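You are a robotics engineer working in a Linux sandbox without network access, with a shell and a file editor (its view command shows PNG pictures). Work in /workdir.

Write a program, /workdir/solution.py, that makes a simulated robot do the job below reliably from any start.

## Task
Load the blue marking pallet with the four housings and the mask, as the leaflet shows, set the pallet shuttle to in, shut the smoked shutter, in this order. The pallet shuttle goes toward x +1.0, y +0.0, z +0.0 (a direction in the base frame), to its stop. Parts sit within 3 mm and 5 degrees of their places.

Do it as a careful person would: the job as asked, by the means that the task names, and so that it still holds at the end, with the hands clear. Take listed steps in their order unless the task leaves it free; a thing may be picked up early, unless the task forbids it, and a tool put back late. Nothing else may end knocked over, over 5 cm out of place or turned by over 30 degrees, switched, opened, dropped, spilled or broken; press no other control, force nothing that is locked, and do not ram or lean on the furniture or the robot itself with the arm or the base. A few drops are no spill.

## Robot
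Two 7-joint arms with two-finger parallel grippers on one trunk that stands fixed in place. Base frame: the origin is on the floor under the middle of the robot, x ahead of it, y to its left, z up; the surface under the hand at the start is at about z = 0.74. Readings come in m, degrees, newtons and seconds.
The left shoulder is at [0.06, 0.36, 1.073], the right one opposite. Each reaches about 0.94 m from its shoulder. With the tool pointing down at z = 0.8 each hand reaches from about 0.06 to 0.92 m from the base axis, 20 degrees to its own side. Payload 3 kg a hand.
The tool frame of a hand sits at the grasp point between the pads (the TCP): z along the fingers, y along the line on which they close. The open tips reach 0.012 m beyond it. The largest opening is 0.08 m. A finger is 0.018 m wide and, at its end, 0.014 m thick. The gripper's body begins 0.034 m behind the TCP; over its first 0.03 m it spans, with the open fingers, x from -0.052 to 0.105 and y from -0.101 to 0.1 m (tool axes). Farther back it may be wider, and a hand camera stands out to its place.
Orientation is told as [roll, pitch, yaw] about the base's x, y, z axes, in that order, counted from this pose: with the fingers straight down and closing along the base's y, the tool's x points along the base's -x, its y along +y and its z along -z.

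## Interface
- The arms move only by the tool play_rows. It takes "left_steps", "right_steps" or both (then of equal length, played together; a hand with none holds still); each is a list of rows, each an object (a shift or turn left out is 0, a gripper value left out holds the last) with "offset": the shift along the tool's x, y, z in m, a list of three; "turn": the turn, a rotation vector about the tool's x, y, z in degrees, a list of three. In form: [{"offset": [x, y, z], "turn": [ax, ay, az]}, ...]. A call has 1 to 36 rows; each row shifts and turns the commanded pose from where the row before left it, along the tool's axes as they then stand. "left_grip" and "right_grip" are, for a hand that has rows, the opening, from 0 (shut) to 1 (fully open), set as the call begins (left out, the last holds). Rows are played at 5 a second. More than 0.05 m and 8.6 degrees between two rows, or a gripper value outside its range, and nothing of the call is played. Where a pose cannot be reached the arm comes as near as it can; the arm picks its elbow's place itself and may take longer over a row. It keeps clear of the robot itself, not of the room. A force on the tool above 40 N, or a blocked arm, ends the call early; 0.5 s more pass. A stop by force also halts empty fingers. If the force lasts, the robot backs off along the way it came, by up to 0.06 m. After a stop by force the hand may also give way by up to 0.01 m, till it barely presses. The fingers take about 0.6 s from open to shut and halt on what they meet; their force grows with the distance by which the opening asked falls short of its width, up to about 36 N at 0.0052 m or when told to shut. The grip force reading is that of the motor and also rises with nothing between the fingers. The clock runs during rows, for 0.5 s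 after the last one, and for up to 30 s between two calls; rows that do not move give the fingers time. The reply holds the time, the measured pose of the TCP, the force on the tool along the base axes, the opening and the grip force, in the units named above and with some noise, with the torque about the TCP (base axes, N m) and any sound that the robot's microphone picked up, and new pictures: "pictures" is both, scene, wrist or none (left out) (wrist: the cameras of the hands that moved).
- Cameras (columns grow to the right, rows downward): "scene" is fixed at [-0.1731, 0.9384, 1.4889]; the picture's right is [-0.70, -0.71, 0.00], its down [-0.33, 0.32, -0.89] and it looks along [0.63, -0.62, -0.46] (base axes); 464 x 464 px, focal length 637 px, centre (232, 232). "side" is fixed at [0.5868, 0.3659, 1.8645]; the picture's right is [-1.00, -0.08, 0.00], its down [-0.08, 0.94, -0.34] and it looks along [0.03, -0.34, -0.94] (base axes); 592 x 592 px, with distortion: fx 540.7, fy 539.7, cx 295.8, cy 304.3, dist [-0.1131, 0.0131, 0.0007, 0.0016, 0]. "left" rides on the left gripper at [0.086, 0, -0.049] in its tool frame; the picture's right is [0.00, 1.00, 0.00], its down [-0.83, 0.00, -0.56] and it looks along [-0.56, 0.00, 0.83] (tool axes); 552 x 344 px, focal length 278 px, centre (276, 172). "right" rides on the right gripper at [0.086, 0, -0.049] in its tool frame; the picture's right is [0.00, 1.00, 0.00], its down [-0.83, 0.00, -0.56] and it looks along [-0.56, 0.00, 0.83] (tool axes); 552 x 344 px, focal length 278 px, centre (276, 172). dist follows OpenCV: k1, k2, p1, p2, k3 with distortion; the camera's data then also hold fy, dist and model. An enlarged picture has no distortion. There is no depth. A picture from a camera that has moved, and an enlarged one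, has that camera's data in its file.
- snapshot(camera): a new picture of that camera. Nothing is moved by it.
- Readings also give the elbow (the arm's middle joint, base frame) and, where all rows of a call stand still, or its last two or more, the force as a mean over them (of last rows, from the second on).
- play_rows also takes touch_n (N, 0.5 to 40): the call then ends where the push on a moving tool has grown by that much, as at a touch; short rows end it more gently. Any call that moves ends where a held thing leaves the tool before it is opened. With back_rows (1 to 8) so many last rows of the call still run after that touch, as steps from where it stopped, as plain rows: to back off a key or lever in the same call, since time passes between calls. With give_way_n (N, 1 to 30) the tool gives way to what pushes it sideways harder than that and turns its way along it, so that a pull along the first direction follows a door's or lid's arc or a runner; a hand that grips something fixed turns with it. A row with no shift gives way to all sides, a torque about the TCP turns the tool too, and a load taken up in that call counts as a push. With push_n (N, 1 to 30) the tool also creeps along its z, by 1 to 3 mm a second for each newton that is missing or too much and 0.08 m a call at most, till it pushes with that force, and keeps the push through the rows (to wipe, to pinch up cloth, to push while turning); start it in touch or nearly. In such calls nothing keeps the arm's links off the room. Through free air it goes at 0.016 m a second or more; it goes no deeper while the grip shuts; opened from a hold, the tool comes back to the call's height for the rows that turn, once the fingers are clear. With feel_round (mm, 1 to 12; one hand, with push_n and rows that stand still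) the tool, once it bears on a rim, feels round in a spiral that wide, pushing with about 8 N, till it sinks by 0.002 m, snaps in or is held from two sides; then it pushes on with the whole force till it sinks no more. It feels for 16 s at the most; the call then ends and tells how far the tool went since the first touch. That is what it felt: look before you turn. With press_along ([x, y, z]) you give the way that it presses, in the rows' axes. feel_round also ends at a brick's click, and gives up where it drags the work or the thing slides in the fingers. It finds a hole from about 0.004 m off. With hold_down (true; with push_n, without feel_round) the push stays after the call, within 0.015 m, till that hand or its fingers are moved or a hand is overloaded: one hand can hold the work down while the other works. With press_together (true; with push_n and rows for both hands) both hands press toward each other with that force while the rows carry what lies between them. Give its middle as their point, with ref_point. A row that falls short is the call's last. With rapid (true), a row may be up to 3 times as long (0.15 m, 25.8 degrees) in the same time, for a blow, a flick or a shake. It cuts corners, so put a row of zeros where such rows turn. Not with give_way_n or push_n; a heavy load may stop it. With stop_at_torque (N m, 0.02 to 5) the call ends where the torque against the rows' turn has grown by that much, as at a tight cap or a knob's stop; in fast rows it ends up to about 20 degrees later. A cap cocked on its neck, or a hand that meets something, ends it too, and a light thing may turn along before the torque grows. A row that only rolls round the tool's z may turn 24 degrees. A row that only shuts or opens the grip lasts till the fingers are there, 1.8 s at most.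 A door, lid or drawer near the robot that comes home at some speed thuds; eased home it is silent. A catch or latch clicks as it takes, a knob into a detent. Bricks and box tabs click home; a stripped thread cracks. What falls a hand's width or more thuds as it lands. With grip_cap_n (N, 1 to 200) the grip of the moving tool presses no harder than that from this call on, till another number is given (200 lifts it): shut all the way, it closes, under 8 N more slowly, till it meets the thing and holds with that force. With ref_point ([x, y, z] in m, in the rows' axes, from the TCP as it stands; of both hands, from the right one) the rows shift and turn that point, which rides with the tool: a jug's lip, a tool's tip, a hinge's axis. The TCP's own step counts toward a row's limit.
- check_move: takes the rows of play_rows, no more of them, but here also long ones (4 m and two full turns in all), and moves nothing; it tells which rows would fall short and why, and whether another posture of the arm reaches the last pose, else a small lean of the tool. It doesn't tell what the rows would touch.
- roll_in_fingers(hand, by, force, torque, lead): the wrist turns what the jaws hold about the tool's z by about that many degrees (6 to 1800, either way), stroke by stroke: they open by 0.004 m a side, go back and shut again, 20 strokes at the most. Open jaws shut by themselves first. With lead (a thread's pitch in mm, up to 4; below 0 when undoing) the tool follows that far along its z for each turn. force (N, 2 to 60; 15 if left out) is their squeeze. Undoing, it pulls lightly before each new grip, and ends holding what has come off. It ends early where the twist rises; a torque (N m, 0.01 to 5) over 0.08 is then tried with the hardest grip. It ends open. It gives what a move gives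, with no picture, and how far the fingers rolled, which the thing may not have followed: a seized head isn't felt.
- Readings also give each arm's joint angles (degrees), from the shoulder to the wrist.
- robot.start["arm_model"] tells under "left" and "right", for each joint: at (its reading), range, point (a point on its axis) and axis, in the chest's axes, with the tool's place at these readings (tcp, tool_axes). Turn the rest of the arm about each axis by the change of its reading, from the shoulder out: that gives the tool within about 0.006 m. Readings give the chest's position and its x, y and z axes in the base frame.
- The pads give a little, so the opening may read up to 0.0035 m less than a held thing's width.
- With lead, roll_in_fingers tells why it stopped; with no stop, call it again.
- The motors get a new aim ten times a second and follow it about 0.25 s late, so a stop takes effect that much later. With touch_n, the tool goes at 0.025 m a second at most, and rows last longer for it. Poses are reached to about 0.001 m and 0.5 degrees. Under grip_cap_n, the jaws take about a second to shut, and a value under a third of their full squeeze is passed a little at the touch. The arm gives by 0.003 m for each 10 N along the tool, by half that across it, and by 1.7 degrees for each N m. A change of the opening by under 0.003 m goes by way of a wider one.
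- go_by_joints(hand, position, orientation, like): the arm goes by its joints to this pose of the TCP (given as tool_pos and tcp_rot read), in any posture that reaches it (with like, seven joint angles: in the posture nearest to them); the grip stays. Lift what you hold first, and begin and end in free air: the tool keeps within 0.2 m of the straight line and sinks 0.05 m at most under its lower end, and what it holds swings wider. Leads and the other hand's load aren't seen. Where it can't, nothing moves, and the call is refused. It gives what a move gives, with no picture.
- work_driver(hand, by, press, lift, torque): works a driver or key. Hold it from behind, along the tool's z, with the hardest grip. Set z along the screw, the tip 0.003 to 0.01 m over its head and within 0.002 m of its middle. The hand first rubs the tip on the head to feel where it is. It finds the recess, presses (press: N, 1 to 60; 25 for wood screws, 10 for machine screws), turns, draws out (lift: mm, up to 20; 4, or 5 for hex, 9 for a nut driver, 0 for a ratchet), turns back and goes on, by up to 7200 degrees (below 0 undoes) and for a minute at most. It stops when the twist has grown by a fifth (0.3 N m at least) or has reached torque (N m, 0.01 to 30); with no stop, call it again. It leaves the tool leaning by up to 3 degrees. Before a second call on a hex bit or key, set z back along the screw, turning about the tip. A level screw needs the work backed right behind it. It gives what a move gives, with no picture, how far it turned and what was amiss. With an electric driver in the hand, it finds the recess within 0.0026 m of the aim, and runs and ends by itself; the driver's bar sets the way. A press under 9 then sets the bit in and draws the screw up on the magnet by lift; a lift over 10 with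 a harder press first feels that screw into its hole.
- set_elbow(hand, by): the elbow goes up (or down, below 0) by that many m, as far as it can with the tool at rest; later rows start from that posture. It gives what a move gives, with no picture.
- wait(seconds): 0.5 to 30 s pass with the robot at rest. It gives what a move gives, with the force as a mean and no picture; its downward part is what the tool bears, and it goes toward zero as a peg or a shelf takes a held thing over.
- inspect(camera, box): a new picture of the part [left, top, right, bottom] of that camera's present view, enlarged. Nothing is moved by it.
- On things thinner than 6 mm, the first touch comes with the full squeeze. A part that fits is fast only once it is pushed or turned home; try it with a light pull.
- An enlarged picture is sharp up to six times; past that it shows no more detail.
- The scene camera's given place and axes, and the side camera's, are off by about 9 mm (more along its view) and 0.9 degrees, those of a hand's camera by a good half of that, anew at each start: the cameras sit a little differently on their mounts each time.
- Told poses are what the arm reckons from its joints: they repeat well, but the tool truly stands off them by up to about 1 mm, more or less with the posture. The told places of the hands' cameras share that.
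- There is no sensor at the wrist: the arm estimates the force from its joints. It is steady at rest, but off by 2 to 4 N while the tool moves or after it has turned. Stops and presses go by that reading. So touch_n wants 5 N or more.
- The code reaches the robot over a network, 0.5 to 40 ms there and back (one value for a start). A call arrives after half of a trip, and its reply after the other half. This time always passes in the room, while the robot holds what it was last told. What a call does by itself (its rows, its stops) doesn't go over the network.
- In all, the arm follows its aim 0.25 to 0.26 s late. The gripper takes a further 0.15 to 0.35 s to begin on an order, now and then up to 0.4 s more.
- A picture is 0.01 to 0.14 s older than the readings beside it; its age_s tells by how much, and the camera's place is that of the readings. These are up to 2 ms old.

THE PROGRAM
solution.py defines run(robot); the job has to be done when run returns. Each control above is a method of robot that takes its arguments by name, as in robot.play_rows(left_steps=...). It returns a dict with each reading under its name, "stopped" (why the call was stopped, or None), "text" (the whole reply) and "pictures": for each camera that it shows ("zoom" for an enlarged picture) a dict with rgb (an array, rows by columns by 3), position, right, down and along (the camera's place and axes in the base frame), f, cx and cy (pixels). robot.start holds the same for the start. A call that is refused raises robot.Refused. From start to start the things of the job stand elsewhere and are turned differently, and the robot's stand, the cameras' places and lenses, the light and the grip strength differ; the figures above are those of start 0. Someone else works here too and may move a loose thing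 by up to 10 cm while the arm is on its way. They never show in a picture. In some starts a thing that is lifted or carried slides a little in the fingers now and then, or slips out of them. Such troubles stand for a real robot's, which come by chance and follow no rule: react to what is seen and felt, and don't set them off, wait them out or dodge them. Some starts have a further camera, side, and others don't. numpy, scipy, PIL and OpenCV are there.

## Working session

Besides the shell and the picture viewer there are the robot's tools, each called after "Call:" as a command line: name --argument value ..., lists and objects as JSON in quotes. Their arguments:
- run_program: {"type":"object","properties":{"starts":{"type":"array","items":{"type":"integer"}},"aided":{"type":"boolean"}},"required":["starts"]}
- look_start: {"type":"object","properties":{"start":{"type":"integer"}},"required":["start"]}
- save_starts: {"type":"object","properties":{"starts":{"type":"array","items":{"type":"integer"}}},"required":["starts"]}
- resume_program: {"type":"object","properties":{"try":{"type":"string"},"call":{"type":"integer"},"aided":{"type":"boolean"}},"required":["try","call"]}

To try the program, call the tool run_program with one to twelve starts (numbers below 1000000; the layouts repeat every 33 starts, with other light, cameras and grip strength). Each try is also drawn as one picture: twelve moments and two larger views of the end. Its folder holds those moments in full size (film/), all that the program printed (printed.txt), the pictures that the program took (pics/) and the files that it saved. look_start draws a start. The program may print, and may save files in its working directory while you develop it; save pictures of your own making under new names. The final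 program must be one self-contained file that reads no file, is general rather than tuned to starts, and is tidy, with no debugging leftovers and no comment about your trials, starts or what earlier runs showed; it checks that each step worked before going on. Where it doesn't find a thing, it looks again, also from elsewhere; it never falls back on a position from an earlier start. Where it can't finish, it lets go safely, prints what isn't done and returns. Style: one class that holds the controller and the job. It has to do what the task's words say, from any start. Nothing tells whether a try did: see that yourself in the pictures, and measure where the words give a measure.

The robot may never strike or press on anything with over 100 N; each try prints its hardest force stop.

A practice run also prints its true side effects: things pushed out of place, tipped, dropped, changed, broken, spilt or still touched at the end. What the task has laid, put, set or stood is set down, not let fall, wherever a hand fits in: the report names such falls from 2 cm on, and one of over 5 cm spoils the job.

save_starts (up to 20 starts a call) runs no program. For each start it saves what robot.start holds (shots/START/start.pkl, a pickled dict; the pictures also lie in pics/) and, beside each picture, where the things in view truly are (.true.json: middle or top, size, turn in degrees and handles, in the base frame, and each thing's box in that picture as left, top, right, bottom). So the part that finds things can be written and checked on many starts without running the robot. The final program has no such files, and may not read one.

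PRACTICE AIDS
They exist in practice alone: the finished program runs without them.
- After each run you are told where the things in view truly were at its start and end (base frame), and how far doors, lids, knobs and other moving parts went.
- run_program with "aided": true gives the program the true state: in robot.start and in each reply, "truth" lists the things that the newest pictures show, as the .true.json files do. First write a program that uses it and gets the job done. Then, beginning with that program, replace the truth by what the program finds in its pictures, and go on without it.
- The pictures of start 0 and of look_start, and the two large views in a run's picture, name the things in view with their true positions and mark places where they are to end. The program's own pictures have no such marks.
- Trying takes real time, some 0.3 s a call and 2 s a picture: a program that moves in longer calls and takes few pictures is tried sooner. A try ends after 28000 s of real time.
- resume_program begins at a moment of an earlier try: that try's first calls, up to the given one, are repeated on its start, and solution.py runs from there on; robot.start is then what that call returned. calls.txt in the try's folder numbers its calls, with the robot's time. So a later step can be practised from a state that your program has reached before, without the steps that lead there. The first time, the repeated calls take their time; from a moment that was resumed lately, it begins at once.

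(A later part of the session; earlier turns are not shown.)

```bash
cd /workdir && cat src/55_search.py src/50_parts.py src/80_job.py src/75_slide.py
```

```text
    # ------------------------------------------------------------------ finding a part that has fallen

    def news(self, view, first, part):
        """For each pixel: 1 where the part's colour has come since the first view, -1 where nothing has come."""
        pixels = np.dstack(np.indices(view.image.shape[:2])[::-1])
        rays = np.dstack([(pixels - view.centre) / view.f, np.ones(pixels.shape[:2])]) @ view.camera[:3, :3].T
        points = view.camera[:3, 3] + rays * (TABLE_Z - view.camera[2, 3]) / np.minimum(rays[..., 2:], -0.05)
        now, then = np.sqrt(view.image + 8), np.sqrt(self.sample(first.image, self.project(first, points)) + 8)
        then *= np.median(now / then, axis=(0, 1))
        excess = np.maximum(cv2.erode(then, None) - now, now - cv2.dilate(then, None)).max(2)
        seen = self.uncovered(view, view.fingers) > 0
        colours = self.colours(view.image, seen)
        come = np.clip(excess / 0.8, 0, 1) * ~colours["green"]
        return (seen * (come * (1 + colours[part.colour]) - 1)).astype(np.float32)

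    @staticmethod
    def carried(poses, points):
        """The same points as each of many poses carries them."""
        return np.asarray(points) @ poses[:, :3, :3].transpose(0, 2, 1) + poses[:, None, :3, 3]

    def evolve(self, part, poses, marks, steps):
        """Improve the best of many poses by chance, in rounds with these step sizes (mm).

        marks: a function that marks poses.  Gives the poses that are left, best first.
        """
        corners = self.carried(part.boxes, CORNERS).reshape(-1, 3)
        levers = np.array([norm(np.cross(corners, axis), axis=1).max() for axis in np.eye(3)])
        poses = poses[np.argsort(-marks(poses))[:400]]
        for step in steps:
            broods = np.repeat(poses[:, None], 4000 // len(poses), axis=1)
            young = broods[:, 1:].reshape(-1, 4, 4)
            spins = Rotation.from_rotvec(self.chance.normal(0, step * MM, (len(young), 3)) * 1.5 / levers)
            young[:, :3, :3] = young[:, :3, :3] @ spins.as_matrix()
            young[:, :3, 3] += self.chance.normal(0, step * MM, (len(young), 3))
            young[:, 2, 3] += np.maximum(0, TABLE_Z - MM - self.carried(young, corners)[..., 2].min(1))
            broods[:, 1:] = young.reshape(len(poses), -1, 4, 4)
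            scores = marks(broods.reshape(-1, 4, 4)).reshape(len(poses), -1)
            best = np.argsort(-scores.max(1))[:max(12, len(poses) * 2 // 3)]
            poses = broods[best, scores[best].argmax(1)]
        return poses

    def scatter(self, part, places):
        """Poses at these places, turned by chance as the part may come to lie; half of them lie flat."""
        poses = np.tile(np.eye(4), (len(places), 1, 1))
        angles = self.chance.uniform(-1, 1, (len(places), 3)) * [part.topple, min(part.topple, 60), 180]
        angles[::2, :2] = np.round(angles[::2, :2] / 90) * 90
        poses[:, :3, :3], poses[:, :3, 3] = Rotation.from_euler("xyz", angles, degrees=True).as_matrix(), places
        return poses

    def guess_fallen(self, part, views):
        """The rough pose at which the part best fills what is new in the views."""
        news = [(view, self.news(view, self.first_views[lookout], part)) for lookout, view in views.items()]
        grid = list(itertools.product((-0.7, 0.7), np.linspace(-0.9, 0.9, 5), (-0.7, 0.7)))
        filling = self.carried(part.boxes, grid).reshape(-1, 3)

        def marks(poses):
            points = self.carried(poses, filling)
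            return sum(np.maximum(self.sample(new, self.project(view, points)).mean(1), -0.3) for view, new in news)

        places = self.station[:3, 3] + self.chance.uniform((-0.3, -0.5, -0.035), (0.3, 0.5, 0.03), (30000, 3))
        return self.evolve(part, self.scatter(part, places), marks, [12, 10, 8, 6, 4, 3, 2])[0]

    def edge_marks(self, part, views, place, blur):
        """A function that marks poses near a place by how well the part's edges fall on those in the views."""
        edges = part.edges[::1 + len(part.edges) // 75]
        fields = [self.edge_field(view, blur * view.f / norm(view.camera[:3, 3] - place)) for view in views]

        def marks(poses):
            points, ahead = (self.carried(poses, edges[:, 0] + step * edges[:, 1]) for step in (0, 0.1 * MM))
            total = np.zeros(len(poses))
            for view, field in zip(views, fields):
                pixels = self.project(view, points)
                along = self.project(view, ahead) - pixels
                normals = along[..., ::-1] * [1, -1] / (norm(along, axis=2, keepdims=True) + 1e-12)
                eyes = (view.camera[:3, 3] - poses[:, None, :3, 3]) @ poses[:, :3, :3]
                shown = self.in_sight(eyes, edges[:, 0], part.boxes, -0.5 * MM)
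                total += (self.edge_match(field, pixels, normals) * shown).sum(1) / np.maximum(shown.sum(1), 10)
            return total / len(views)
        return marks

    def fit_fallen(self, part, guess, views):
        """The pose near the guess that best suits close views from several sides, and its mark."""
        place = guess[:3, 3]
        poses = self.scatter(part, place + self.chance.normal(0, 8 * MM, (16000, 3)))
        if part.topple < 90:
            spins = Rotation.from_rotvec(self.chance.normal(0, 10, (len(poses), 3)), degrees=True)
            poses[:, :3, :3] = guess[:3, :3] @ spins.as_matrix()
        for blur, steps in ((2.5 * MM, [4, 3, 3, 2, 2]), (MM, [1.5, 1, 1, 0.5, 0.5])):
            marks = self.edge_marks(part, views, place, blur)
            poses = self.evolve(part, poses, marks, steps)
        return poses[0], marks(poses[:1])[0]

    def hole_mark(self, view, part, pose):
        """Above 0 if a view shows the holes in the part's top face, below 0 if it would but does not."""
        others = self.scenery(without=part)
        pose, _ = self.fit(view, part, pose, [2 * MM] * 3 + [3] * 3, others)
        toward = view.camera[:3, 3] - pose[:3, 3]
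        facing = pose[:3, 2] @ toward / norm(toward)
        rims = self.visible_edges(view, part.holes, pose, others)
        if facing < 0.15 or len(rims) < 8:
            return 0.0
        points, _, normals = self.image_edges(view, rims, pose)
        shifts = np.array(list(itertools.product(np.linspace(-1.2, 1.2, 9), repeat=2))) * MM @ pose[:3, :2].T
        field = self.edge_field(view, 0.3 * MM * view.f / norm(toward))
        match = self.edge_match(field, self.project(view, points + shifts[:, None]), normals).mean(1).max()
        return facing * (match - HOLE_MATCH)

    def examine(self, part, guess):
        """Look closely at a place from several sides, and note how the part lies there, if it does."""
        points = self.surround(part, guess, 0)
        points = (points + points.mean(0)) / 2

        def rank(lookout):
            view = self.first_views[lookout]
            eye, hiding = view.camera[:3, 3], np.concatenate([view.fingers, self.scenery(without=part)])
            shown = self.in_sight(eye, points, hiding, -3 * MM) & self.inside(view, self.project(view, points), 10)
            return norm(eye - guess[:3, 3]) - shown.mean()

        around = self.surround(part, self.pose(guess[:3, 3]) if part.holes else guess, 20 * MM)
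        views = [self.look(hand, around) for hand, _ in self.tour(sorted(self.first_views, key=rank)[:5])]
        pose, mark = self.fit_fallen(part, guess, views)
        if part.holes:
            rolled = [pose @ self.pose(axes=self.turn(x=roll)) for roll in (0, 180, 90, 270)]
            self.dbg('SEARCH holes', np.array([sum(self.hole_mark(view, part, pose) for view in views) for pose in rolled]))
            pose = max(rolled, key=lambda pose: sum(self.hole_mark(view, part, pose) for view in views))
        self.dbg('SEARCH', part.name, 'guess', guess[:3, 3] * 1000, 'found', pose[:3, 3] * 1000, 'tilt', self.slant(pose), 'mark', mark, [v.n for v in views])
        part.pose = pose if mark > 0.3 else None

    def find(self, part):
        """Make sure of where a part is and, if it may have fallen, of how it lies."""
        self.survey()
        if part.pose is not None and part.may_have_fallen:
            self.examine(part, part.pose)
        if part.pose is None:
            views = {lookout: self.look(lookout[0]) for lookout in self.tour(self.first_views)}
            self.examine(part, self.guess_fallen(part, views))
        if part.pose is None:
            raise RuntimeError(f"the {part.name} is nowhere to be seen")

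    # ------------------------------------------------------------------ finding the parts

    def spot_leaflet(self, view):
        """The box of the leaflet's stand, from the long white edge that it shows on the table."""
        points, seen, colours = self.plan_view(view, TABLE_Z, self.station_boxes())
        paper, bare = colours["white"], seen & ~colours["white"]
        edge = points[3:-3][bare[:-6] & bare[2:-4] & paper[3:-3] & paper[6:]]
        edge = edge[np.abs(edge[:, 0] - self.station[0, 3] - 0.15) < 0.17]
        line, axes = edge[:0], None
        for yaw in np.arange(-20, 20.1, 0.5):
            turned = edge @ self.turn(z=yaw)
            near = np.abs(turned[:, :1] - turned[::10, 0]) < 2.5 * MM
            if near.size and near.sum(0).max() > len(line):
                line, axes = turned[near[:, near.sum(0).argmax()]], self.turn(z=yaw)
        if len(line) * PLAN_STEP < 0.55 * LEAFLET_WIDTH * MM:
            return NO_BOXES
        low, high = np.percentile(line[:, 1], [1, 99]) / MM
        span = (-4, LEAFLET_LENGTH, min(low, high - LEAFLET_WIDTH), max(high, low + LEAFLET_WIDTH), -150, 4)
        foot = self.pose(axes @ [line[:, 0].mean(), 0, TABLE_Z], axes @ self.turn(y=-LEAFLET_SLOPE))
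        return foot @ self.boxes([span])

    def locate(self, hand, part, guess, ranges, spread):
        """Look for a part within the ranges about a guess; gives its pose and how well the picture bears it out."""
        others = self.scenery(without=part)
        view = self.look(hand, self.surround(part, guess, ranges[0] + 4 * MM))
        return self.fit(view, part, self.scan(view, part, guess, ranges, others), spread, others)

    def spot_parts(self, hand, view):
        """Note the leaflet and the missing parts that stand on the table in a view."""
        if not len(self.leaflet):
            self.leaflet = self.spot_leaflet(view)
            if len(self.leaflet):
                self.forget_loose_parts()  # its drawings may have been taken for them
        for part in reversed(self.missing()):
            plan = self.plan_view(view, TABLE_Z + part.face - part.foot, self.scenery())
            for patch in self.patches(plan, part)[:3]:
                pose, support = self.locate(hand, part, patch @ self.pose([0, 0, -part.face]),
                                            [14 * MM, 14 * MM, 0, 0, 0, part.yaw_doubt],
                                            [3 * MM, 3 * MM, 0.3 * MM, 0.01, 0.01, 5])
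                if support > 0.6:
                    for other in self.parts:
                        if other.pose is not None and norm((other.pose - pose)[:2, 3]) < 15 * MM:
                            other.pose = None
                    part.pose = pose
                    break

    def forget_loose_parts(self):
        for part in itertools.filterfalse(self.seated, self.parts):
            part.pose = None

    def missing(self):
        return [part for part in self.parts if part.pose is None]

    def tour(self, lookouts):
        """Go to these lookouts one after the other, with the hand that is at work first."""
        for hand, stance in sorted(lookouts, key=lambda lookout: (self.at_rest(lookout[0]), lookout[0])):
            self.take_turn(hand)
            self.go_to_view(hand, stance)
            if self.gap(hand) < FULL_OPENING - 5 * MM:
                self.grip(hand, FULL_OPENING)
            yield hand, stance

    def survey(self):
        """Look over the table until nothing is missing.  The first time, keep a picture from every lookout."""
        lookouts = list(itertools.product(SIDES, LOOKOUTS))
        for hand, stance in self.tour(lookouts) if self.missing() else ():
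            view = self.look(hand)
            self.first_views.setdefault((hand, stance), view)
            self.spot_parts(hand, view)
            if len(self.first_views) == len(lookouts) and not self.missing():
                return

    # ------------------------------------------------------------------ the job

    def load(self, part):
        """Make one transfer of a part toward its place on the pallet; tell whether it sits there now."""
        try:
            self.empty_hands()
            self.find(part)
            if not self.seated(part):
                upright = self.slant(part.pose) < 40
                pick, put = self.plan(part)
                self.dbg('plan', part.name, pick.grasp.hand, pick.stance * [1000, 1000, 1000, 1, 1, 1], put.stance * [1000, 1000, 1000, 1, 1, 1], put.entry, 'slant', self.slant(part.pose), self.slant(put.place))
                self.pick(pick)
                self.put(put)
                part.may_have_fallen = not upright or self.slant(put.place) > 3
            return self.seated(part)
        except (RuntimeError, self.robot.Refused):
            part.may_have_fallen = True
            self.forget_loose_parts()
            raise

    def persist(self, step, tries):
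        """Repeat a step until it says that it is done, taking it up again after each mishap."""
        for _ in range(tries):
            try:
                if step():
                    return True
            except (RuntimeError, self.robot.Refused) as mishap:
                self.dbg('TROUBLE', mishap)
                print(f"Mishap: {mishap}.")
        return False

    def withdraw(self):
        """Leave the hands empty and clear of everything."""
        self.empty_hands()
        for hand in SIDES:
            self.park(hand)
        return True

    def do(self):
        steps = [("find the station", self.find_station, 1)]
        steps += [(f"load the {part.name}", partial(self.load, part), 12) for part in self.parts]
        steps += [("set the shuttle to in", partial(self.slide, self.shuttle), 4),
                  ("shut the shutter", partial(self.slide, self.shutter), 4)]
        while steps and self.persist(*steps[0][1:]):
            steps.pop(0)
        if self.station is not None and not self.persist(self.withdraw, 3):
            steps.append(("take the hands away",))
        if steps:
            print(f"Not done: {', '.join(step[0] for step in steps)}.")
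        else:
            print("Done: the pallet is loaded, the shuttle is in and the shutter is shut.")

    # ------------------------------------------------------------------ shuttle and shutter

    def shift_slider(self, slider, shift):
        """Note that a slider has moved, with all that rides on it."""
        if slider is self.shuttle:
            self.move_pallet(self.pose(shift - slider.shift) @ self.pallet.pose)
        slider.shift = shift

    def plan_slide(self, slider):
        """The hand, the stance at the handle, the opening, and the ways in and out for a slide to the stop."""
        opening, shift = 2 * slider.boxes[0, 1, 1] + 16 * MM, slider.shift
        now = self.obstacles()
        self.shift_slider(slider, slider.travel)
        then = self.obstacles()
        self.shift_slider(slider, shift)
        plans = []
        for hand, tilt in itertools.product(SIDES, slider.tilts):
            start, end = (np.array([*(self.station[:3, 3] + slider.hold + at), 0, tilt, 0])
                          for at in (shift, slider.travel))
            way_in, in_mark = self.way_out(hand, start, 0.0, opening, now)
            way_out, out_mark = self.way_out(hand, end, 0.0, opening, then)
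            if way_in is not None and way_out is not None:
                mark = min(in_mark, out_mark) - self.stretch(hand, end)[0] / 0.02 - self.strain(hand, start)
                plans.append(SimpleNamespace(hand=hand, stance=start, end=end, opening=opening,
                                             way_in=way_in, way_out=way_out, mark=mark))
        for plan in sorted(plans, key=lambda plan: -plan.mark):
            if self.can_follow(plan.hand, [plan.stance + plan.way_in[-1], plan.stance, plan.end]):
                return plan
        raise RuntimeError(f"no hand can work the {slider.name}")

    def sight_slider(self, hand, slider):
        """Note where the camera shows a slider along its runners, if it makes it out."""
        self.go_to_view(hand, CABIN_VIEW)
        way = slider.travel / norm(slider.travel)
        if slider is self.shuttle:
            thing, pose, others = self.pallet, self.pallet.pose, self.things_boxes(without=self.pallet)
        else:
            thing, pose, others = slider, self.station @ self.pose(slider.shift), NO_BOXES
        view = self.look(hand, self.surround(thing, pose, 20 * MM))
        found, support = self.track(view, thing, pose, [*(np.abs(way) * 2 * MM + 0.5 * MM), 0.3, 0.3, 0.3],
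                                    [*(np.abs(way) * 15 * MM), 0, 0, 0], others)
        self.dbg('   slider seen', slider.name, (found[:3, 3] - pose[:3, 3]) * 1000, support)
        if support > 0.5:
            self.shift_slider(slider, slider.shift + way * (way @ (found[:3, 3] - pose[:3, 3])))

    def slide(self, slider):
        """Take a slider by its handle and ease it to its stop; tell whether it stays there."""
        plan = self.plan_slide(slider)
        hand, way = plan.hand, np.pad(slider.travel / norm(slider.travel), (0, 3))
        self.travel(hand, plan.stance + plan.way_in[-1])
        self.grip(hand, plan.opening)
        if self.move(hand, *(plan.stance + plan.way_in[::-1]), step=5 * MM, touch=TOUCH):
            self.back_out(hand, plan.stance + plan.way_in)
            raise self.mishap(plan, f"the fingers met something on the way to the {slider.name}")
        self.grip(hand, 0)
        stopped = False
        try:
            if abs(self.gap(hand) - 2 * slider.boxes[0, 1, 1]) < 4 * MM:
                stopped = (self.move(hand, plan.end - 6 * MM * way, step=5 * MM, touch=2 * TOUCH)
                           or self.move(hand, plan.end + 10 * MM * way, step=1.5 * MM, touch=1.5 * TOUCH))
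        finally:
            short = (plan.end - self.stance(hand, self.tool(hand))) @ way
            self.dbg('slid', slider.name, hand, stopped, short * 1000, self.gap(hand) * 1000, self.reading[hand + '_force'])
            at_stop = stopped and short < 5 * MM
            self.grip(hand, plan.opening)
            self.shift_slider(slider, slider.travel - (0 if at_stop else max(short, 0)) * way[:3])
        if at_stop:
            self.move(hand, *(self.here(hand) + plan.way_out), step=10 * MM)
        self.sight_slider(hand, slider)
        if not at_stop or (slider.travel - slider.shift) @ way[:3] > 3 * MM:
            raise self.mishap(plan, f"the {slider.name} has not come to its stop")
        return True
```

```bash
cd /workdir && cat src/30_vision.py src/40_station.py src/dev_common.py src/dev_fumble.py src/dev_job.py build.sh lg.py t4.py
```

```text
    # ------------------------------------------------------------------ pictures

    def look(self, hand, around=None):
        """A picture from the hand's camera, enlarged to the given points if there are any."""
        tool = self.tool(hand)
        camera = tool @ self.mount[hand]
        if around is None:
            picture = self.robot.snapshot(camera=hand)["pictures"][hand]
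        else:
            whole = self.robot.start["pictures"][hand]
            size = np.array(whole["rgb"].shape[1::-1])
            seen = self.apply(inv(camera), around)
            pixels = seen[:, :2] / np.maximum(seen[:, 2:], 0.02) * whole["f"] + [whole["cx"], whole["cy"]]
            low, high = np.clip(pixels.min(0), 0, size), np.clip(pixels.max(0), 0, size)
            extent = size * np.clip(((high - low) / size).max(), 1 / 6, 1)
            corner = np.clip((low + high - extent) / 2, 0, size - extent)
            box = [int(value) for value in (*corner, *(corner + extent))]
            picture = self.robot.inspect(camera=hand, box=box)["pictures"]["zoom"]
        return SimpleNamespace(
            image=cv2.GaussianBlur(picture["rgb"].astype(np.float32), (0, 0), 0.8), f=picture["f"],
            centre=np.array([picture["cx"], picture["cy"]]) - 0.5, camera=camera, tool=tool,
            fingers=tool @ self.finger_boxes(self.gap(hand)))

    def surround(self, thing, pose, margin):
        """The corners of a thing's boxes, widened by a margin."""
        return np.concatenate([self.apply(pose @ box, CORNERS) + margin * CORNERS @ pose[:3, :3].T * [1, 1, 0.3]
                               for box in thing.boxes])

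    @staticmethod
    def project(view, points):
        seen = (points - view.camera[:3, 3]) @ view.camera[:3, :3]
        return seen[..., :2] / np.maximum(seen[..., 2:], 0.005) * view.f + view.centre

    @staticmethod
    def sample(image, pixels):
        """The image's values at a two-dimensional array of pixels; 0 outside."""
        pixels = np.clip(pixels, -10, 10000).astype(np.float32)
        return cv2.remap(image, pixels[..., 0], pixels[..., 1], cv2.INTER_LINEAR)

    @staticmethod
    def inside(view, pixels, border=3):
        return ((pixels > border) & (pixels < np.array(view.image.shape[1::-1]) - 1 - border)).all(-1)

    @staticmethod
    def in_sight(eye, points, boxes, growth):
        """Which points no box hides from an eye, with the boxes grown by a length."""
        hidden = False
        for local, limit in zip(inv(boxes), 1 + growth / norm(boxes[:, :3, :3], axis=1)):
            start, rays = eye @ local[:3, :3].T + local[:3, 3], (points - eye) @ local[:3, :3].T + 1e-12
            first, second = (-limit - start) / rays, (limit - start) / rays
            enter, leave = np.minimum(first, second).max(-1), np.maximum(first, second).min(-1)
            hidden = hidden | ((enter < leave) & (enter < 1) & (leave > 0))
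        return ~hidden

    def visible_edges(self, view, thing, pose, others):
        eye, points = view.camera[:3, 3], self.apply(pose, thing.edges[:, 0])
        return thing.edges[self.in_sight(eye, points, pose @ thing.boxes, -0.5 * MM)
                           & self.in_sight(eye, points, np.concatenate([view.fingers, others]), 1.2 * MM)]

    def image_edges(self, view, edges, pose):
        """The edge samples' places, their pixels and their normals in the picture."""
        points = self.apply(pose, edges[:, 0])
        pixels = self.project(view, points)
        along = self.project(view, points + 0.1 * MM * edges[:, 1] @ pose[:3, :3].T) - pixels
        return points, pixels, along[:, ::-1] * [1, -1] / (norm(along, axis=1)[:, None] + 1e-12)

    @staticmethod
    def edge_field(view, blur):
        """The picture's gradients as a tensor at each pixel, in units of its grain."""
        dy, dx = np.gradient(cv2.GaussianBlur(np.sqrt(view.image + 8), (0, 0), max(0.6, blur)), axis=(0, 1))
        field = np.dstack([(dx * dx).sum(2), (dx * dy).sum(2), (dy * dy).sum(2)])
        return field / (9 * np.median(field[..., 0] + field[..., 2]) + 1e-6)

    def edge_match(self, field, pixels, normals):
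        """From -1 to 1, how well the picture's edges at these pixels agree with these normals."""
        xx, xy, yy = np.moveaxis(self.sample(field, pixels), 2, 0)
        across = xx * normals[..., 0] ** 2 + 2 * xy * normals[..., 0] * normals[..., 1] + yy * normals[..., 1] ** 2
        strength, stray = np.sqrt(np.maximum(across, 0)), np.sqrt(np.maximum(xx + yy - across, 0))
        return (strength - stray) / (strength + stray + 1)

    def scan(self, view, thing, pose, ranges, others, axes=np.eye(3)):
        """The pose on a grid about the given one whose edges fall best on those in the picture.

        ranges: how far to search along the three axes (m) and about them (degrees).
        """
        pixel = norm(pose[:3, 3] - view.camera[:3, 3]) / view.f
        step = max(1.5 * pixel, 0.7 * MM, max(ranges[:3]) / 10)
        radius = norm(thing.edges[:, 0] - thing.edges[:, 0].mean(0), axis=1).max()
        steps = [step] * 3 + [min(np.degrees(1.5 * step / radius), 8)] * 3
        grids = [np.linspace(-span, span, 2 * int(np.ceil(span / size)) + 1) for span, size in zip(ranges, steps)]
        shifts = np.array(list(itertools.product(*grids[:3]))) @ axes.T
        field = self.edge_field(view, 0.45 * step / pixel)
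        best, best_score = pose, -np.inf
        for angles in itertools.product(*grids[3:]):
            turned = self.nudged(pose, np.array([0, 0, 0, *np.radians(angles)]), axes)
            edges = self.visible_edges(view, thing, turned, others)
            if len(edges) < 10:
                continue
            points, _, normals = self.image_edges(view, edges[::1 + len(edges) // 120], turned)
            scores = self.edge_match(field, self.project(view, points + shifts[:, None]), normals).mean(1)
            if scores.max() > best_score:
                best, best_score = self.pose(shifts[scores.argmax()]) @ turned, scores.max()
        return best

    def nearest_edges(self, view, pixels, normals, reach):
        """How far along each normal the picture's edge lies, and how strong it is."""
        offsets = np.arange(-reach - 1, reach + 1.01, 0.5)
        line = pixels[:, None] + normals[:, None] * offsets[:, None]
        along = normals[:, None, ::-1] * [1, -1]
        profile = np.mean([self.sample(view.image, line + k * along) for k in (-2, -1, 0, 1, 2)], axis=0)
        slope = norm(profile[:, 2:] - profile[:, :-2], axis=2)
        peaks = (slope[:, 1:-1] >= slope[:, :-2]) & (slope[:, 1:-1] >= slope[:, 2:])
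        offsets = offsets[2:-2]
        best = (peaks * slope[:, 1:-1] * np.exp(-(offsets / reach) ** 2)).argmax(1)
        index = np.arange(len(best))
        before, peak, after = (slope[index, best + k] for k in range(3))
        fraction = np.clip((before - after) / np.minimum(before - 2 * peak + after, -1e-6), -1, 1)
        return offsets[best] + 0.25 * fraction, peak * peaks[index, best]

    def fit(self, view, thing, pose, spread, others, axes=np.eye(3)):
        """Draw a thing's edges onto those in the picture.

        spread: how far the pose may be off along the three axes (m) and about them (degrees).
        Gives the pose and the share of the visible edges that the picture bears out.
        """
        spread = np.array([*spread[:3], *np.radians(spread[3:])])
        pixel = norm(pose[:3, 3] - view.camera[:3, 3]) / view.f
        change, now, support = np.zeros(6), pose, 0.0
        for reach in np.maximum(np.round(np.array([1.6, 1.0, 0.6, 0.4, 0.4, 0.4]) * MM / pixel), [4, 3, 3, 2, 2, 2]):
            edges = self.visible_edges(view, thing, now, others)
            edges = edges[self.inside(view, self.project(view, self.apply(now, edges[:, 0])), reach + 2)]
            if len(edges) < 15:
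                return pose, 0.0
            points, pixels, normals = self.image_edges(view, edges, now)
            offsets, strength = self.nearest_edges(view, pixels, normals, reach)
            slopes = np.column_stack([((self.project(view, points + 1e-5 * axis) - pixels) * normals).sum(1) / 1e-5
                                      for axis in np.eye(3)])
            jacobian = np.hstack([slopes @ axes, np.cross(points - now[:3, 3], slopes) @ axes]) * spread
            trust = strength ** 2 / (strength ** 2 + 16) / 4
            step, errors = np.zeros(6), offsets
            for scale in (reach, reach / 2, reach / 3, reach / 4):
                weights = trust / (1 + (errors / scale) ** 2) ** 2
                step = np.linalg.solve(jacobian.T * weights @ jacobian + np.eye(6),
                                       jacobian.T @ (weights * offsets) - change)
                errors = offsets - jacobian @ step
            change += step
            now = self.nudged(pose, change * spread, axes)
            support = np.mean((np.abs(errors) < max(0.8, 0.3 * MM / pixel)) & (strength > 2))
        return now, support

    def track(self, view, thing, pose, spread, ranges, others, axes=np.eye(3)):
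        """Fit a thing where it is expected, or anywhere within the ranges if the picture clearly says so."""
        near, near_support = self.fit(view, thing, pose, spread, others, axes)
        far = self.scan(view, thing, pose, ranges, others, axes)
        far, far_support = self.fit(view, thing, far, np.maximum(spread, np.array(ranges) / 2), others, axes)
        return (far, far_support) if far_support > near_support + 0.1 else (near, near_support)

    def uncovered(self, view, boxes):
        """A picture that is 0 where these boxes appear, and 1 elsewhere."""
        free = np.ones(view.image.shape[:2], np.uint8)
        for box in boxes:
            corners = self.project(view, self.apply(box, CORNERS))
            cv2.fillConvexPoly(free, cv2.convexHull(np.clip(corners, -9999, 9999).astype(np.int32)), 0)
        return free

    @staticmethod
    def colours(image, seen):
        """Where each colour is in what is seen of an image; brightness counts from that of the green mat."""
        red, green, blue = np.moveaxis(image, 2, 0) + 4
        mat = green[seen & (green > 1.8 * red) & (green > blue)]
        brightness = green / (np.median(mat) if mat.size else 110)
        plain = (green < 1.3 * red) & (red < 1.35 * blue) & (blue < 1.35 * red)
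        colours = {"blue": (blue > 1.7 * red + 6) & (blue > 1.35 * green + 8),
                   "green": (green > 1.3 * red) & (green > 0.9 * blue) & (brightness > 0.2),
                   "red": red > 2 * green,
                   "gold": (red > 0.95 * green) & (green > 1.5 * blue),
                   "silver": plain & (brightness > 0.7),
                   "black": (plain & (brightness < 0.6)) | ((brightness < 0.2) & (red < 1.5 * green)),
                   "grey": plain & (brightness > 0.3),
                   "white": plain & (brightness > 1.0)}
        return {name: seen & where for name, where in colours.items()}

    def plan_view(self, view, z, hiding=NO_BOXES):
        """The picture laid onto a level plane: its points, what of it is seen, and where each colour is."""
        x, y = np.meshgrid(np.arange(0.1, 1.2, PLAN_STEP), np.arange(-0.6, 0.65, PLAN_STEP), indexing="ij")
        points = np.dstack([x, y, np.full_like(x, z)])
        pixels = self.project(view, points)
        seen = self.inside(view, pixels) & (self.sample(self.uncovered(view, [*view.fingers, *hiding]), pixels) > 0)
        return points, seen, self.colours(self.sample(view.image, pixels), seen)

    def patches(self, plan, thing):
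        """Level poses of the patches that have a thing's colour and about its outline, likeliest first."""
        points, _, colours = plan
        mask = cv2.morphologyEx(colours[thing.colour].astype(np.uint8), cv2.MORPH_OPEN, np.ones((3, 3)))
        mask = cv2.morphologyEx(mask, cv2.MORPH_CLOSE, np.ones((3, 3)))
        found = []
        for contour in cv2.findContours(mask, cv2.RETR_EXTERNAL, cv2.CHAIN_APPROX_SIMPLE)[0]:
            corners = cv2.boxPoints(cv2.minAreaRect(contour))[:, ::-1] * PLAN_STEP + points[0, 0, :2]
            sides = sorted(np.diff(corners[:3], axis=0), key=norm, reverse=thing.outline[0] > thing.outline[1])
            misfit = np.abs(norm(sides, axis=1) + PLAN_STEP - thing.outline)
            if (misfit < 10 * MM + 0.15 * np.array(thing.outline)).all():
                yaw = np.degrees(np.arctan2(sides[0][1], sides[0][0]))
                found.append((misfit.sum(), self.pose([*corners.mean(0), points[0, 0, 2]], self.turn(z=yaw))))
        return [pose for _, pose in sorted(found, key=lambda patch: patch[0])]
    # ------------------------------------------------------------------ finding the station

    def find_station(self):
        """Look for the blue pallet from high above."""
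        for hand in SIDES:
            above = self.raised(self.here(hand), max(0, SAFE_Z - self.here(hand)[2]))
            self.move(hand, above, self.mirrored(hand, REST))
            self.grip(hand, FULL_OPENING)
        for x, hand in itertools.product((0.42, 0.58, 0.32), SIDES):
            self.move(hand, self.mirrored(hand, (x, 0.14, SAFE_Z + 0.03, 0, 12, 0)))
            for pose in self.patches(self.plan_view(self.look(hand), TABLE_Z + PALLET_TOP), self.pallet):
                self.station = self.pallet.pose = self.pose(pose[:3, 3])
                return True
            self.move(hand, self.mirrored(hand, REST))
        raise RuntimeError("the pallet is nowhere to be seen")

    def calibrate(self, hand):
        """Find how the camera sits on the hand, and where the pallet is, from three close views."""
        corners = np.array([(x, y, 0) for x in (-32, 32) for y in (-80, 0, 80)]) * MM
        sightings = []
        for stance in PALLET_VIEWS:
            self.go_to_view(hand, stance)
            view = self.look(hand, self.surround(self.pallet, self.pallet.pose, 22 * MM))
            pose = self.scan(view, self.pallet, self.pallet.pose, [22 * MM, 22 * MM, 18 * MM, 0, 0, 0], NO_BOXES)
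            pose, support = self.fit(view, self.pallet, pose, [5 * MM] * 3 + [2] * 3, NO_BOXES)
            if support > 0.6:
                sightings.append((view, self.project(view, self.apply(pose, corners))))
            if len(sightings) == 3:
                break
        else:
            raise RuntimeError(f"the {hand} camera does not make out the pallet")

        def unpack(values):
            mount = self.mount[hand] @ self.nudged(np.eye(4), values[:6])
            return mount, self.pose(values[6:9], self.turn(z=np.degrees(values[9])))

        def errors(values):
            mount, pallet = unpack(values)
            found = [values[:3] / 0.01, values[3:6] / 0.02, [(values[8] - TABLE_Z - PALLET_TOP) / (0.5 * MM)]]
            for view, pixels in sightings:
                view.camera = view.tool @ mount
                found.append((self.project(view, self.apply(pallet, corners)) - pixels).ravel())
            return np.concatenate(found)

        solved = least_squares(errors, [0] * 6 + [*self.station[:3, 3], 0], x_scale=MM)
        self.mount[hand], self.pallet.pose = unpack(solved.x)
        self.station = self.pose(self.pallet.pose[:3, 3])
        self.calibrated.add(hand)
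        self.dbg('calib', hand, solved.x[:3] * 1000, np.degrees(solved.x[3:6]), solved.x[6:9] * 1000, np.degrees(solved.x[9]), np.std(solved.fun))


import pickle, time, traceback
np.set_printoptions(suppress=True, precision=2, linewidth=220)
_print = print
def print(*a, **k):
    if 'file' in k or not str(a[0]).startswith('Mishap'): _print(*a, **k)
class Dev(MarkingJob):
    count = 0
    def dbg(self, *a):
        print('[%.0f]' % self.reading['clock'], *[round(float(x), 2) if isinstance(x, (float, np.floating)) else x for x in a], file=open('log.txt', 'a'))
    def look(self, hand, around=None):
        v = super().look(hand, around)
        Dev.count += 1; v.n = Dev.count
        d = dict(vars(v)); d['image'] = np.round(v.image).astype(np.uint8); d['hand'] = hand; d['station'] = self.station; d['gap'] = self.gap(hand)
        d['poses'] = {p.name: p.pose for p in self.parts + [self.pallet]}
        pickle.dump(d, open('view%03d.pkl' % v.n, 'wb'))
        return v
    def fit(self, view, thing, pose, spread, others, axes=np.eye(3)):
        p, s = super().fit(view, thing, pose, spread, others, axes)
        self.dbg('    fit', view.n, thing.name, p[:3, 3] * 1000, Rotation.from_matrix(p[:3, :3]).as_euler('xyz', degrees=True), 'sup', s)
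        pickle.dump((view.n, thing.name, pose, p, s, others, axes), open('fits.pkl', 'ab'))
        return p, s
    def move(self, hand, *path, **kw):
        start = self.here(hand)
        try:
            touched = super().move(hand, *path, **kw)
        except RuntimeError as e:
            self.dbg('MOVEFAIL', hand, e, '\n', np.array([start, *path]) @ np.diag([1000] * 3 + [1] * (len(start) - 3)), '\n', '\n'.join(l for l in self.reading['text'].split('\n') if l.startswith(hand)))
            raise
        self.dbg('      j', hand, self.here(hand) * [1000, 1000, 1000, 1, 1, 1], self.reading[hand + '_joint angles']) if len(path) > 4 else 0
        if touched:
            self.dbg('      touch', hand, self.tool(hand)[:3, 3] * 1000, 'goal', path[-1][:3] * 1000, self.reading[hand + '_force'], self.reading[hand + '_joint angles'], self.reading['stopped'][:160])
        return touched
class Fumble(Dev):
    def put(self, visit):
        part, hand, rng = visit.grasp.part, visit.grasp.hand, self.rng
        if visit.entry and part.name in self.todo:
            self.todo.remove(part.name)
            boxes = np.concatenate([self.boxes(HAND), self.finger_boxes(0.06), visit.grasp.hold @ part.boxes])
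            for _ in range(50):
                goal = visit.stance + visit.laden[-1]
                goal[:2] = self.station[:2, 3] + [rng.uniform(-0.08, 0.06), SIDES[hand] * rng.uniform(0, 0.14 if part.name != 'mask' else 0.17)]
                goal[2] = rng.uniform(0.82, 0.86)
                goal[3] += rng.uniform(-50, 50)
                if self.reaches(hand, goal) and self.room([goal], boxes, self.obstacles()) > 0.008: break
            else: return super().put(visit)
            self.travel(hand, goal)
            self.grip(hand, visit.grasp.width + 0.012)
            self.dbg('DROP', part.name, (goal[:3] - self.station[:3, 3]) * 1000)
            raise RuntimeError('(dropped)')
        return super().put(visit)
def run(robot):
    j = Fumble(robot)
    j.rng = np.random.default_rng(int(robot.start['pictures']['left']['rgb'].sum()) + SEED)
    j.todo = [j.parts[i].name for i in j.rng.permutation(5)[:COUNT]]
    try:
        j.do()
    except Exception:
        traceback.print_exc()
    j.dbg('end', time.process_time())
SEED, COUNT = 0, 3
def run(robot):
    j = Dev(robot)
    try:
        j.do()
    except Exception:
        traceback.print_exc()
    j.dbg('end', time.process_time())
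#!/bin/bash
# usage: build.sh devscript
cd /workdir/src
cat [0-8][0-9]_*.py > ../core.py
cat ../core.py dev_common.py $1 > ../solution.py
python3 -m py_compile ../solution.py
import sys,re,glob
for d in sys.argv[1:]:
  for f in sorted(glob.glob(f'runs/{d}/log.txt')):
    print('==',f.split('/')[1])
    for e in re.split(r'\n(?=\[\d+\] )',open(f).read()):
        if 'MOVEFAIL' in e:
            L=e.split('\n'); hand=L[0].split()[2]
            if 'slipped' in L[0]: continue
            rows=[l.strip(' []') for l in L[1:] if l.strip().startswith('[')]
            rows=[' '.join('%.0f'%float(x) for x in r.split()) for r in rows]; rows=[r for i,r in enumerate(rows) if i==0 or r!=rows[i-1]]
            print(L[0][:200]); print('     ',' | '.join(rows)); print('     ',' '.join(l for l in L if l.startswith(hand) and any(k in l for k in('pos','rot','force:','joint','gap'))))
        elif re.search('TROUBLE|DROP|CANNOT|SEARCH|UNTWIST|ASIDE',e): print(re.sub(r'\s+',' ',e)[:230])
        elif re.search(r'\] plan .* 0.0 slant',e) or re.search(r'\] plan .* slant (?!0\.\d)',e): print(re.sub(r'\s+',' ',re.sub(r'(\d)\.\d*',r'\1',e)))
from off import *
import time,json
def colour_of(s,t):
    best=None
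    for f in sorted(glob.glob(f'shots/{s}/pics/*.true.json')):
        for u in json.load(open(f))['things']:
            if u['name']==t['name'] and u['centre']==t['centre'] and 'box' in u:
                im=cv2.imread(f.replace('.true.json','.png'))[...,::-1].astype(float); l,tp,r,b=u['box']
                p=im[max(tp,0):b,max(l,0):r].reshape(-1,3)
                if len(p) and (best is None or len(p)>len(best)): best=p
    p=best+4; red=(p[:,0]>2*p[:,1]).mean(); gold=((p[:,0]>.95*p[:,1])&(p[:,1]>1.5*p[:,2])).mean()
    return np.array([red*3,((p[:,1]<1.3*p[:,0])&(p[:,0]<1.3*p[:,2])&(p[:,1]>80)).mean(),(p.max(1)<45).mean(),gold*3])
def setup(s):
    from scipy.optimize import linear_sum_assignment
    j=job(s); T=truth(s); j.can_follow=lambda *a:True; j.calibrated={'left','right'}
    P=[t for t in T if 'shuttle' in t['name']][0]; x,y=P['handles'][0][0]+0.135,P['handles'][0][1]
    j.station=j.pallet.pose=j.pose([x,y,0.78])
    L=[t for t in T if t['name']=='leaflet']
    c,a=(np.array(L[0]['centre'][:2]),L[0]['yaw']+90) if L else (np.array([x+0.27,y-0.33]),0)
    ax=j.turn(z=a); f=np.array([*c,0.74])-0.0965*ax[:,0]
    j.leaflet=j.pose(f,ax@j.turn(y=-62))@j.boxes([(-4,305,-216,216,-150,4)])
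    H=[t for t in T if 'housing' in t['name']]
    r,c=linear_sum_assignment(-np.array([colour_of(s,t) for t in H]))
    for i,k in zip(r,c): j.parts[k].pose=j.pose(H[i]['centre'][:2]+[0.751],j.turn(z=H[i]['yaw']+90))
    for t in T:
        if 'mask' in t['name']: j.parts[4].pose=j.pose(t['centre'][:2]+[0.74],j.turn(z=t['yaw']+90))
    return j
def route_ok(j,hand,a,b,op,load):
    return j.route(hand,a,b,np.concatenate([j.boxes(HAND),j.finger_boxes(op),load]),j.obstacles()) is not None
def simulate(j):
    out=[]
    for part in j.parts:
        if part.pose is None: out.append(part.colour[:3]+' unknown'); part.pose=j.pallet.pose@part.seat; continue
        o=part.colour[:3]
        for k in range(3):
            try: pick,put=j.plan(part)
            except RuntimeError as e: o+=' FAIL'; part.pose=j.pallet.pose@part.seat; break
            g=pick.grasp; h=g.hand
            o+=' %s(y%.0f>%.0f t%.0f m%.0f,%.0f%s)'%(h[0],pick.stance[3],put.stance[3],pick.stance[4],pick.mark,put.mark,'' if put.entry else ' ASIDE')
            if not route_ok(j,h,j.mirrored(h,REST),pick.stance+pick.bare[-1],pick.opening,NO_BOXES): o+=' NOROUTE1'
            part.pose=None
            if not route_ok(j,h,pick.stance+pick.laden[-1],put.stance+put.laden[-1],g.width,g.hold@part.boxes): o+=' NOROUTE2'
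            part.pose=put.place
            if not route_ok(j,h,put.stance+put.bare[-1],j.mirrored(h,REST),put.opening,NO_BOXES): o+=' NOROUTE3'
            if put.entry: break
        out.append(o)
    return out
if __name__=='__main__':
  for s in (map(int,sys.argv[1:]) if len(sys.argv)>1 else range(33)):
    t0=time.time(); j=setup(s); out=simulate(j)
    print(s,'%.2f'%j.station[0,3],' | '.join(out),'%.0fs'%(time.time()-t0),flush=True)
```

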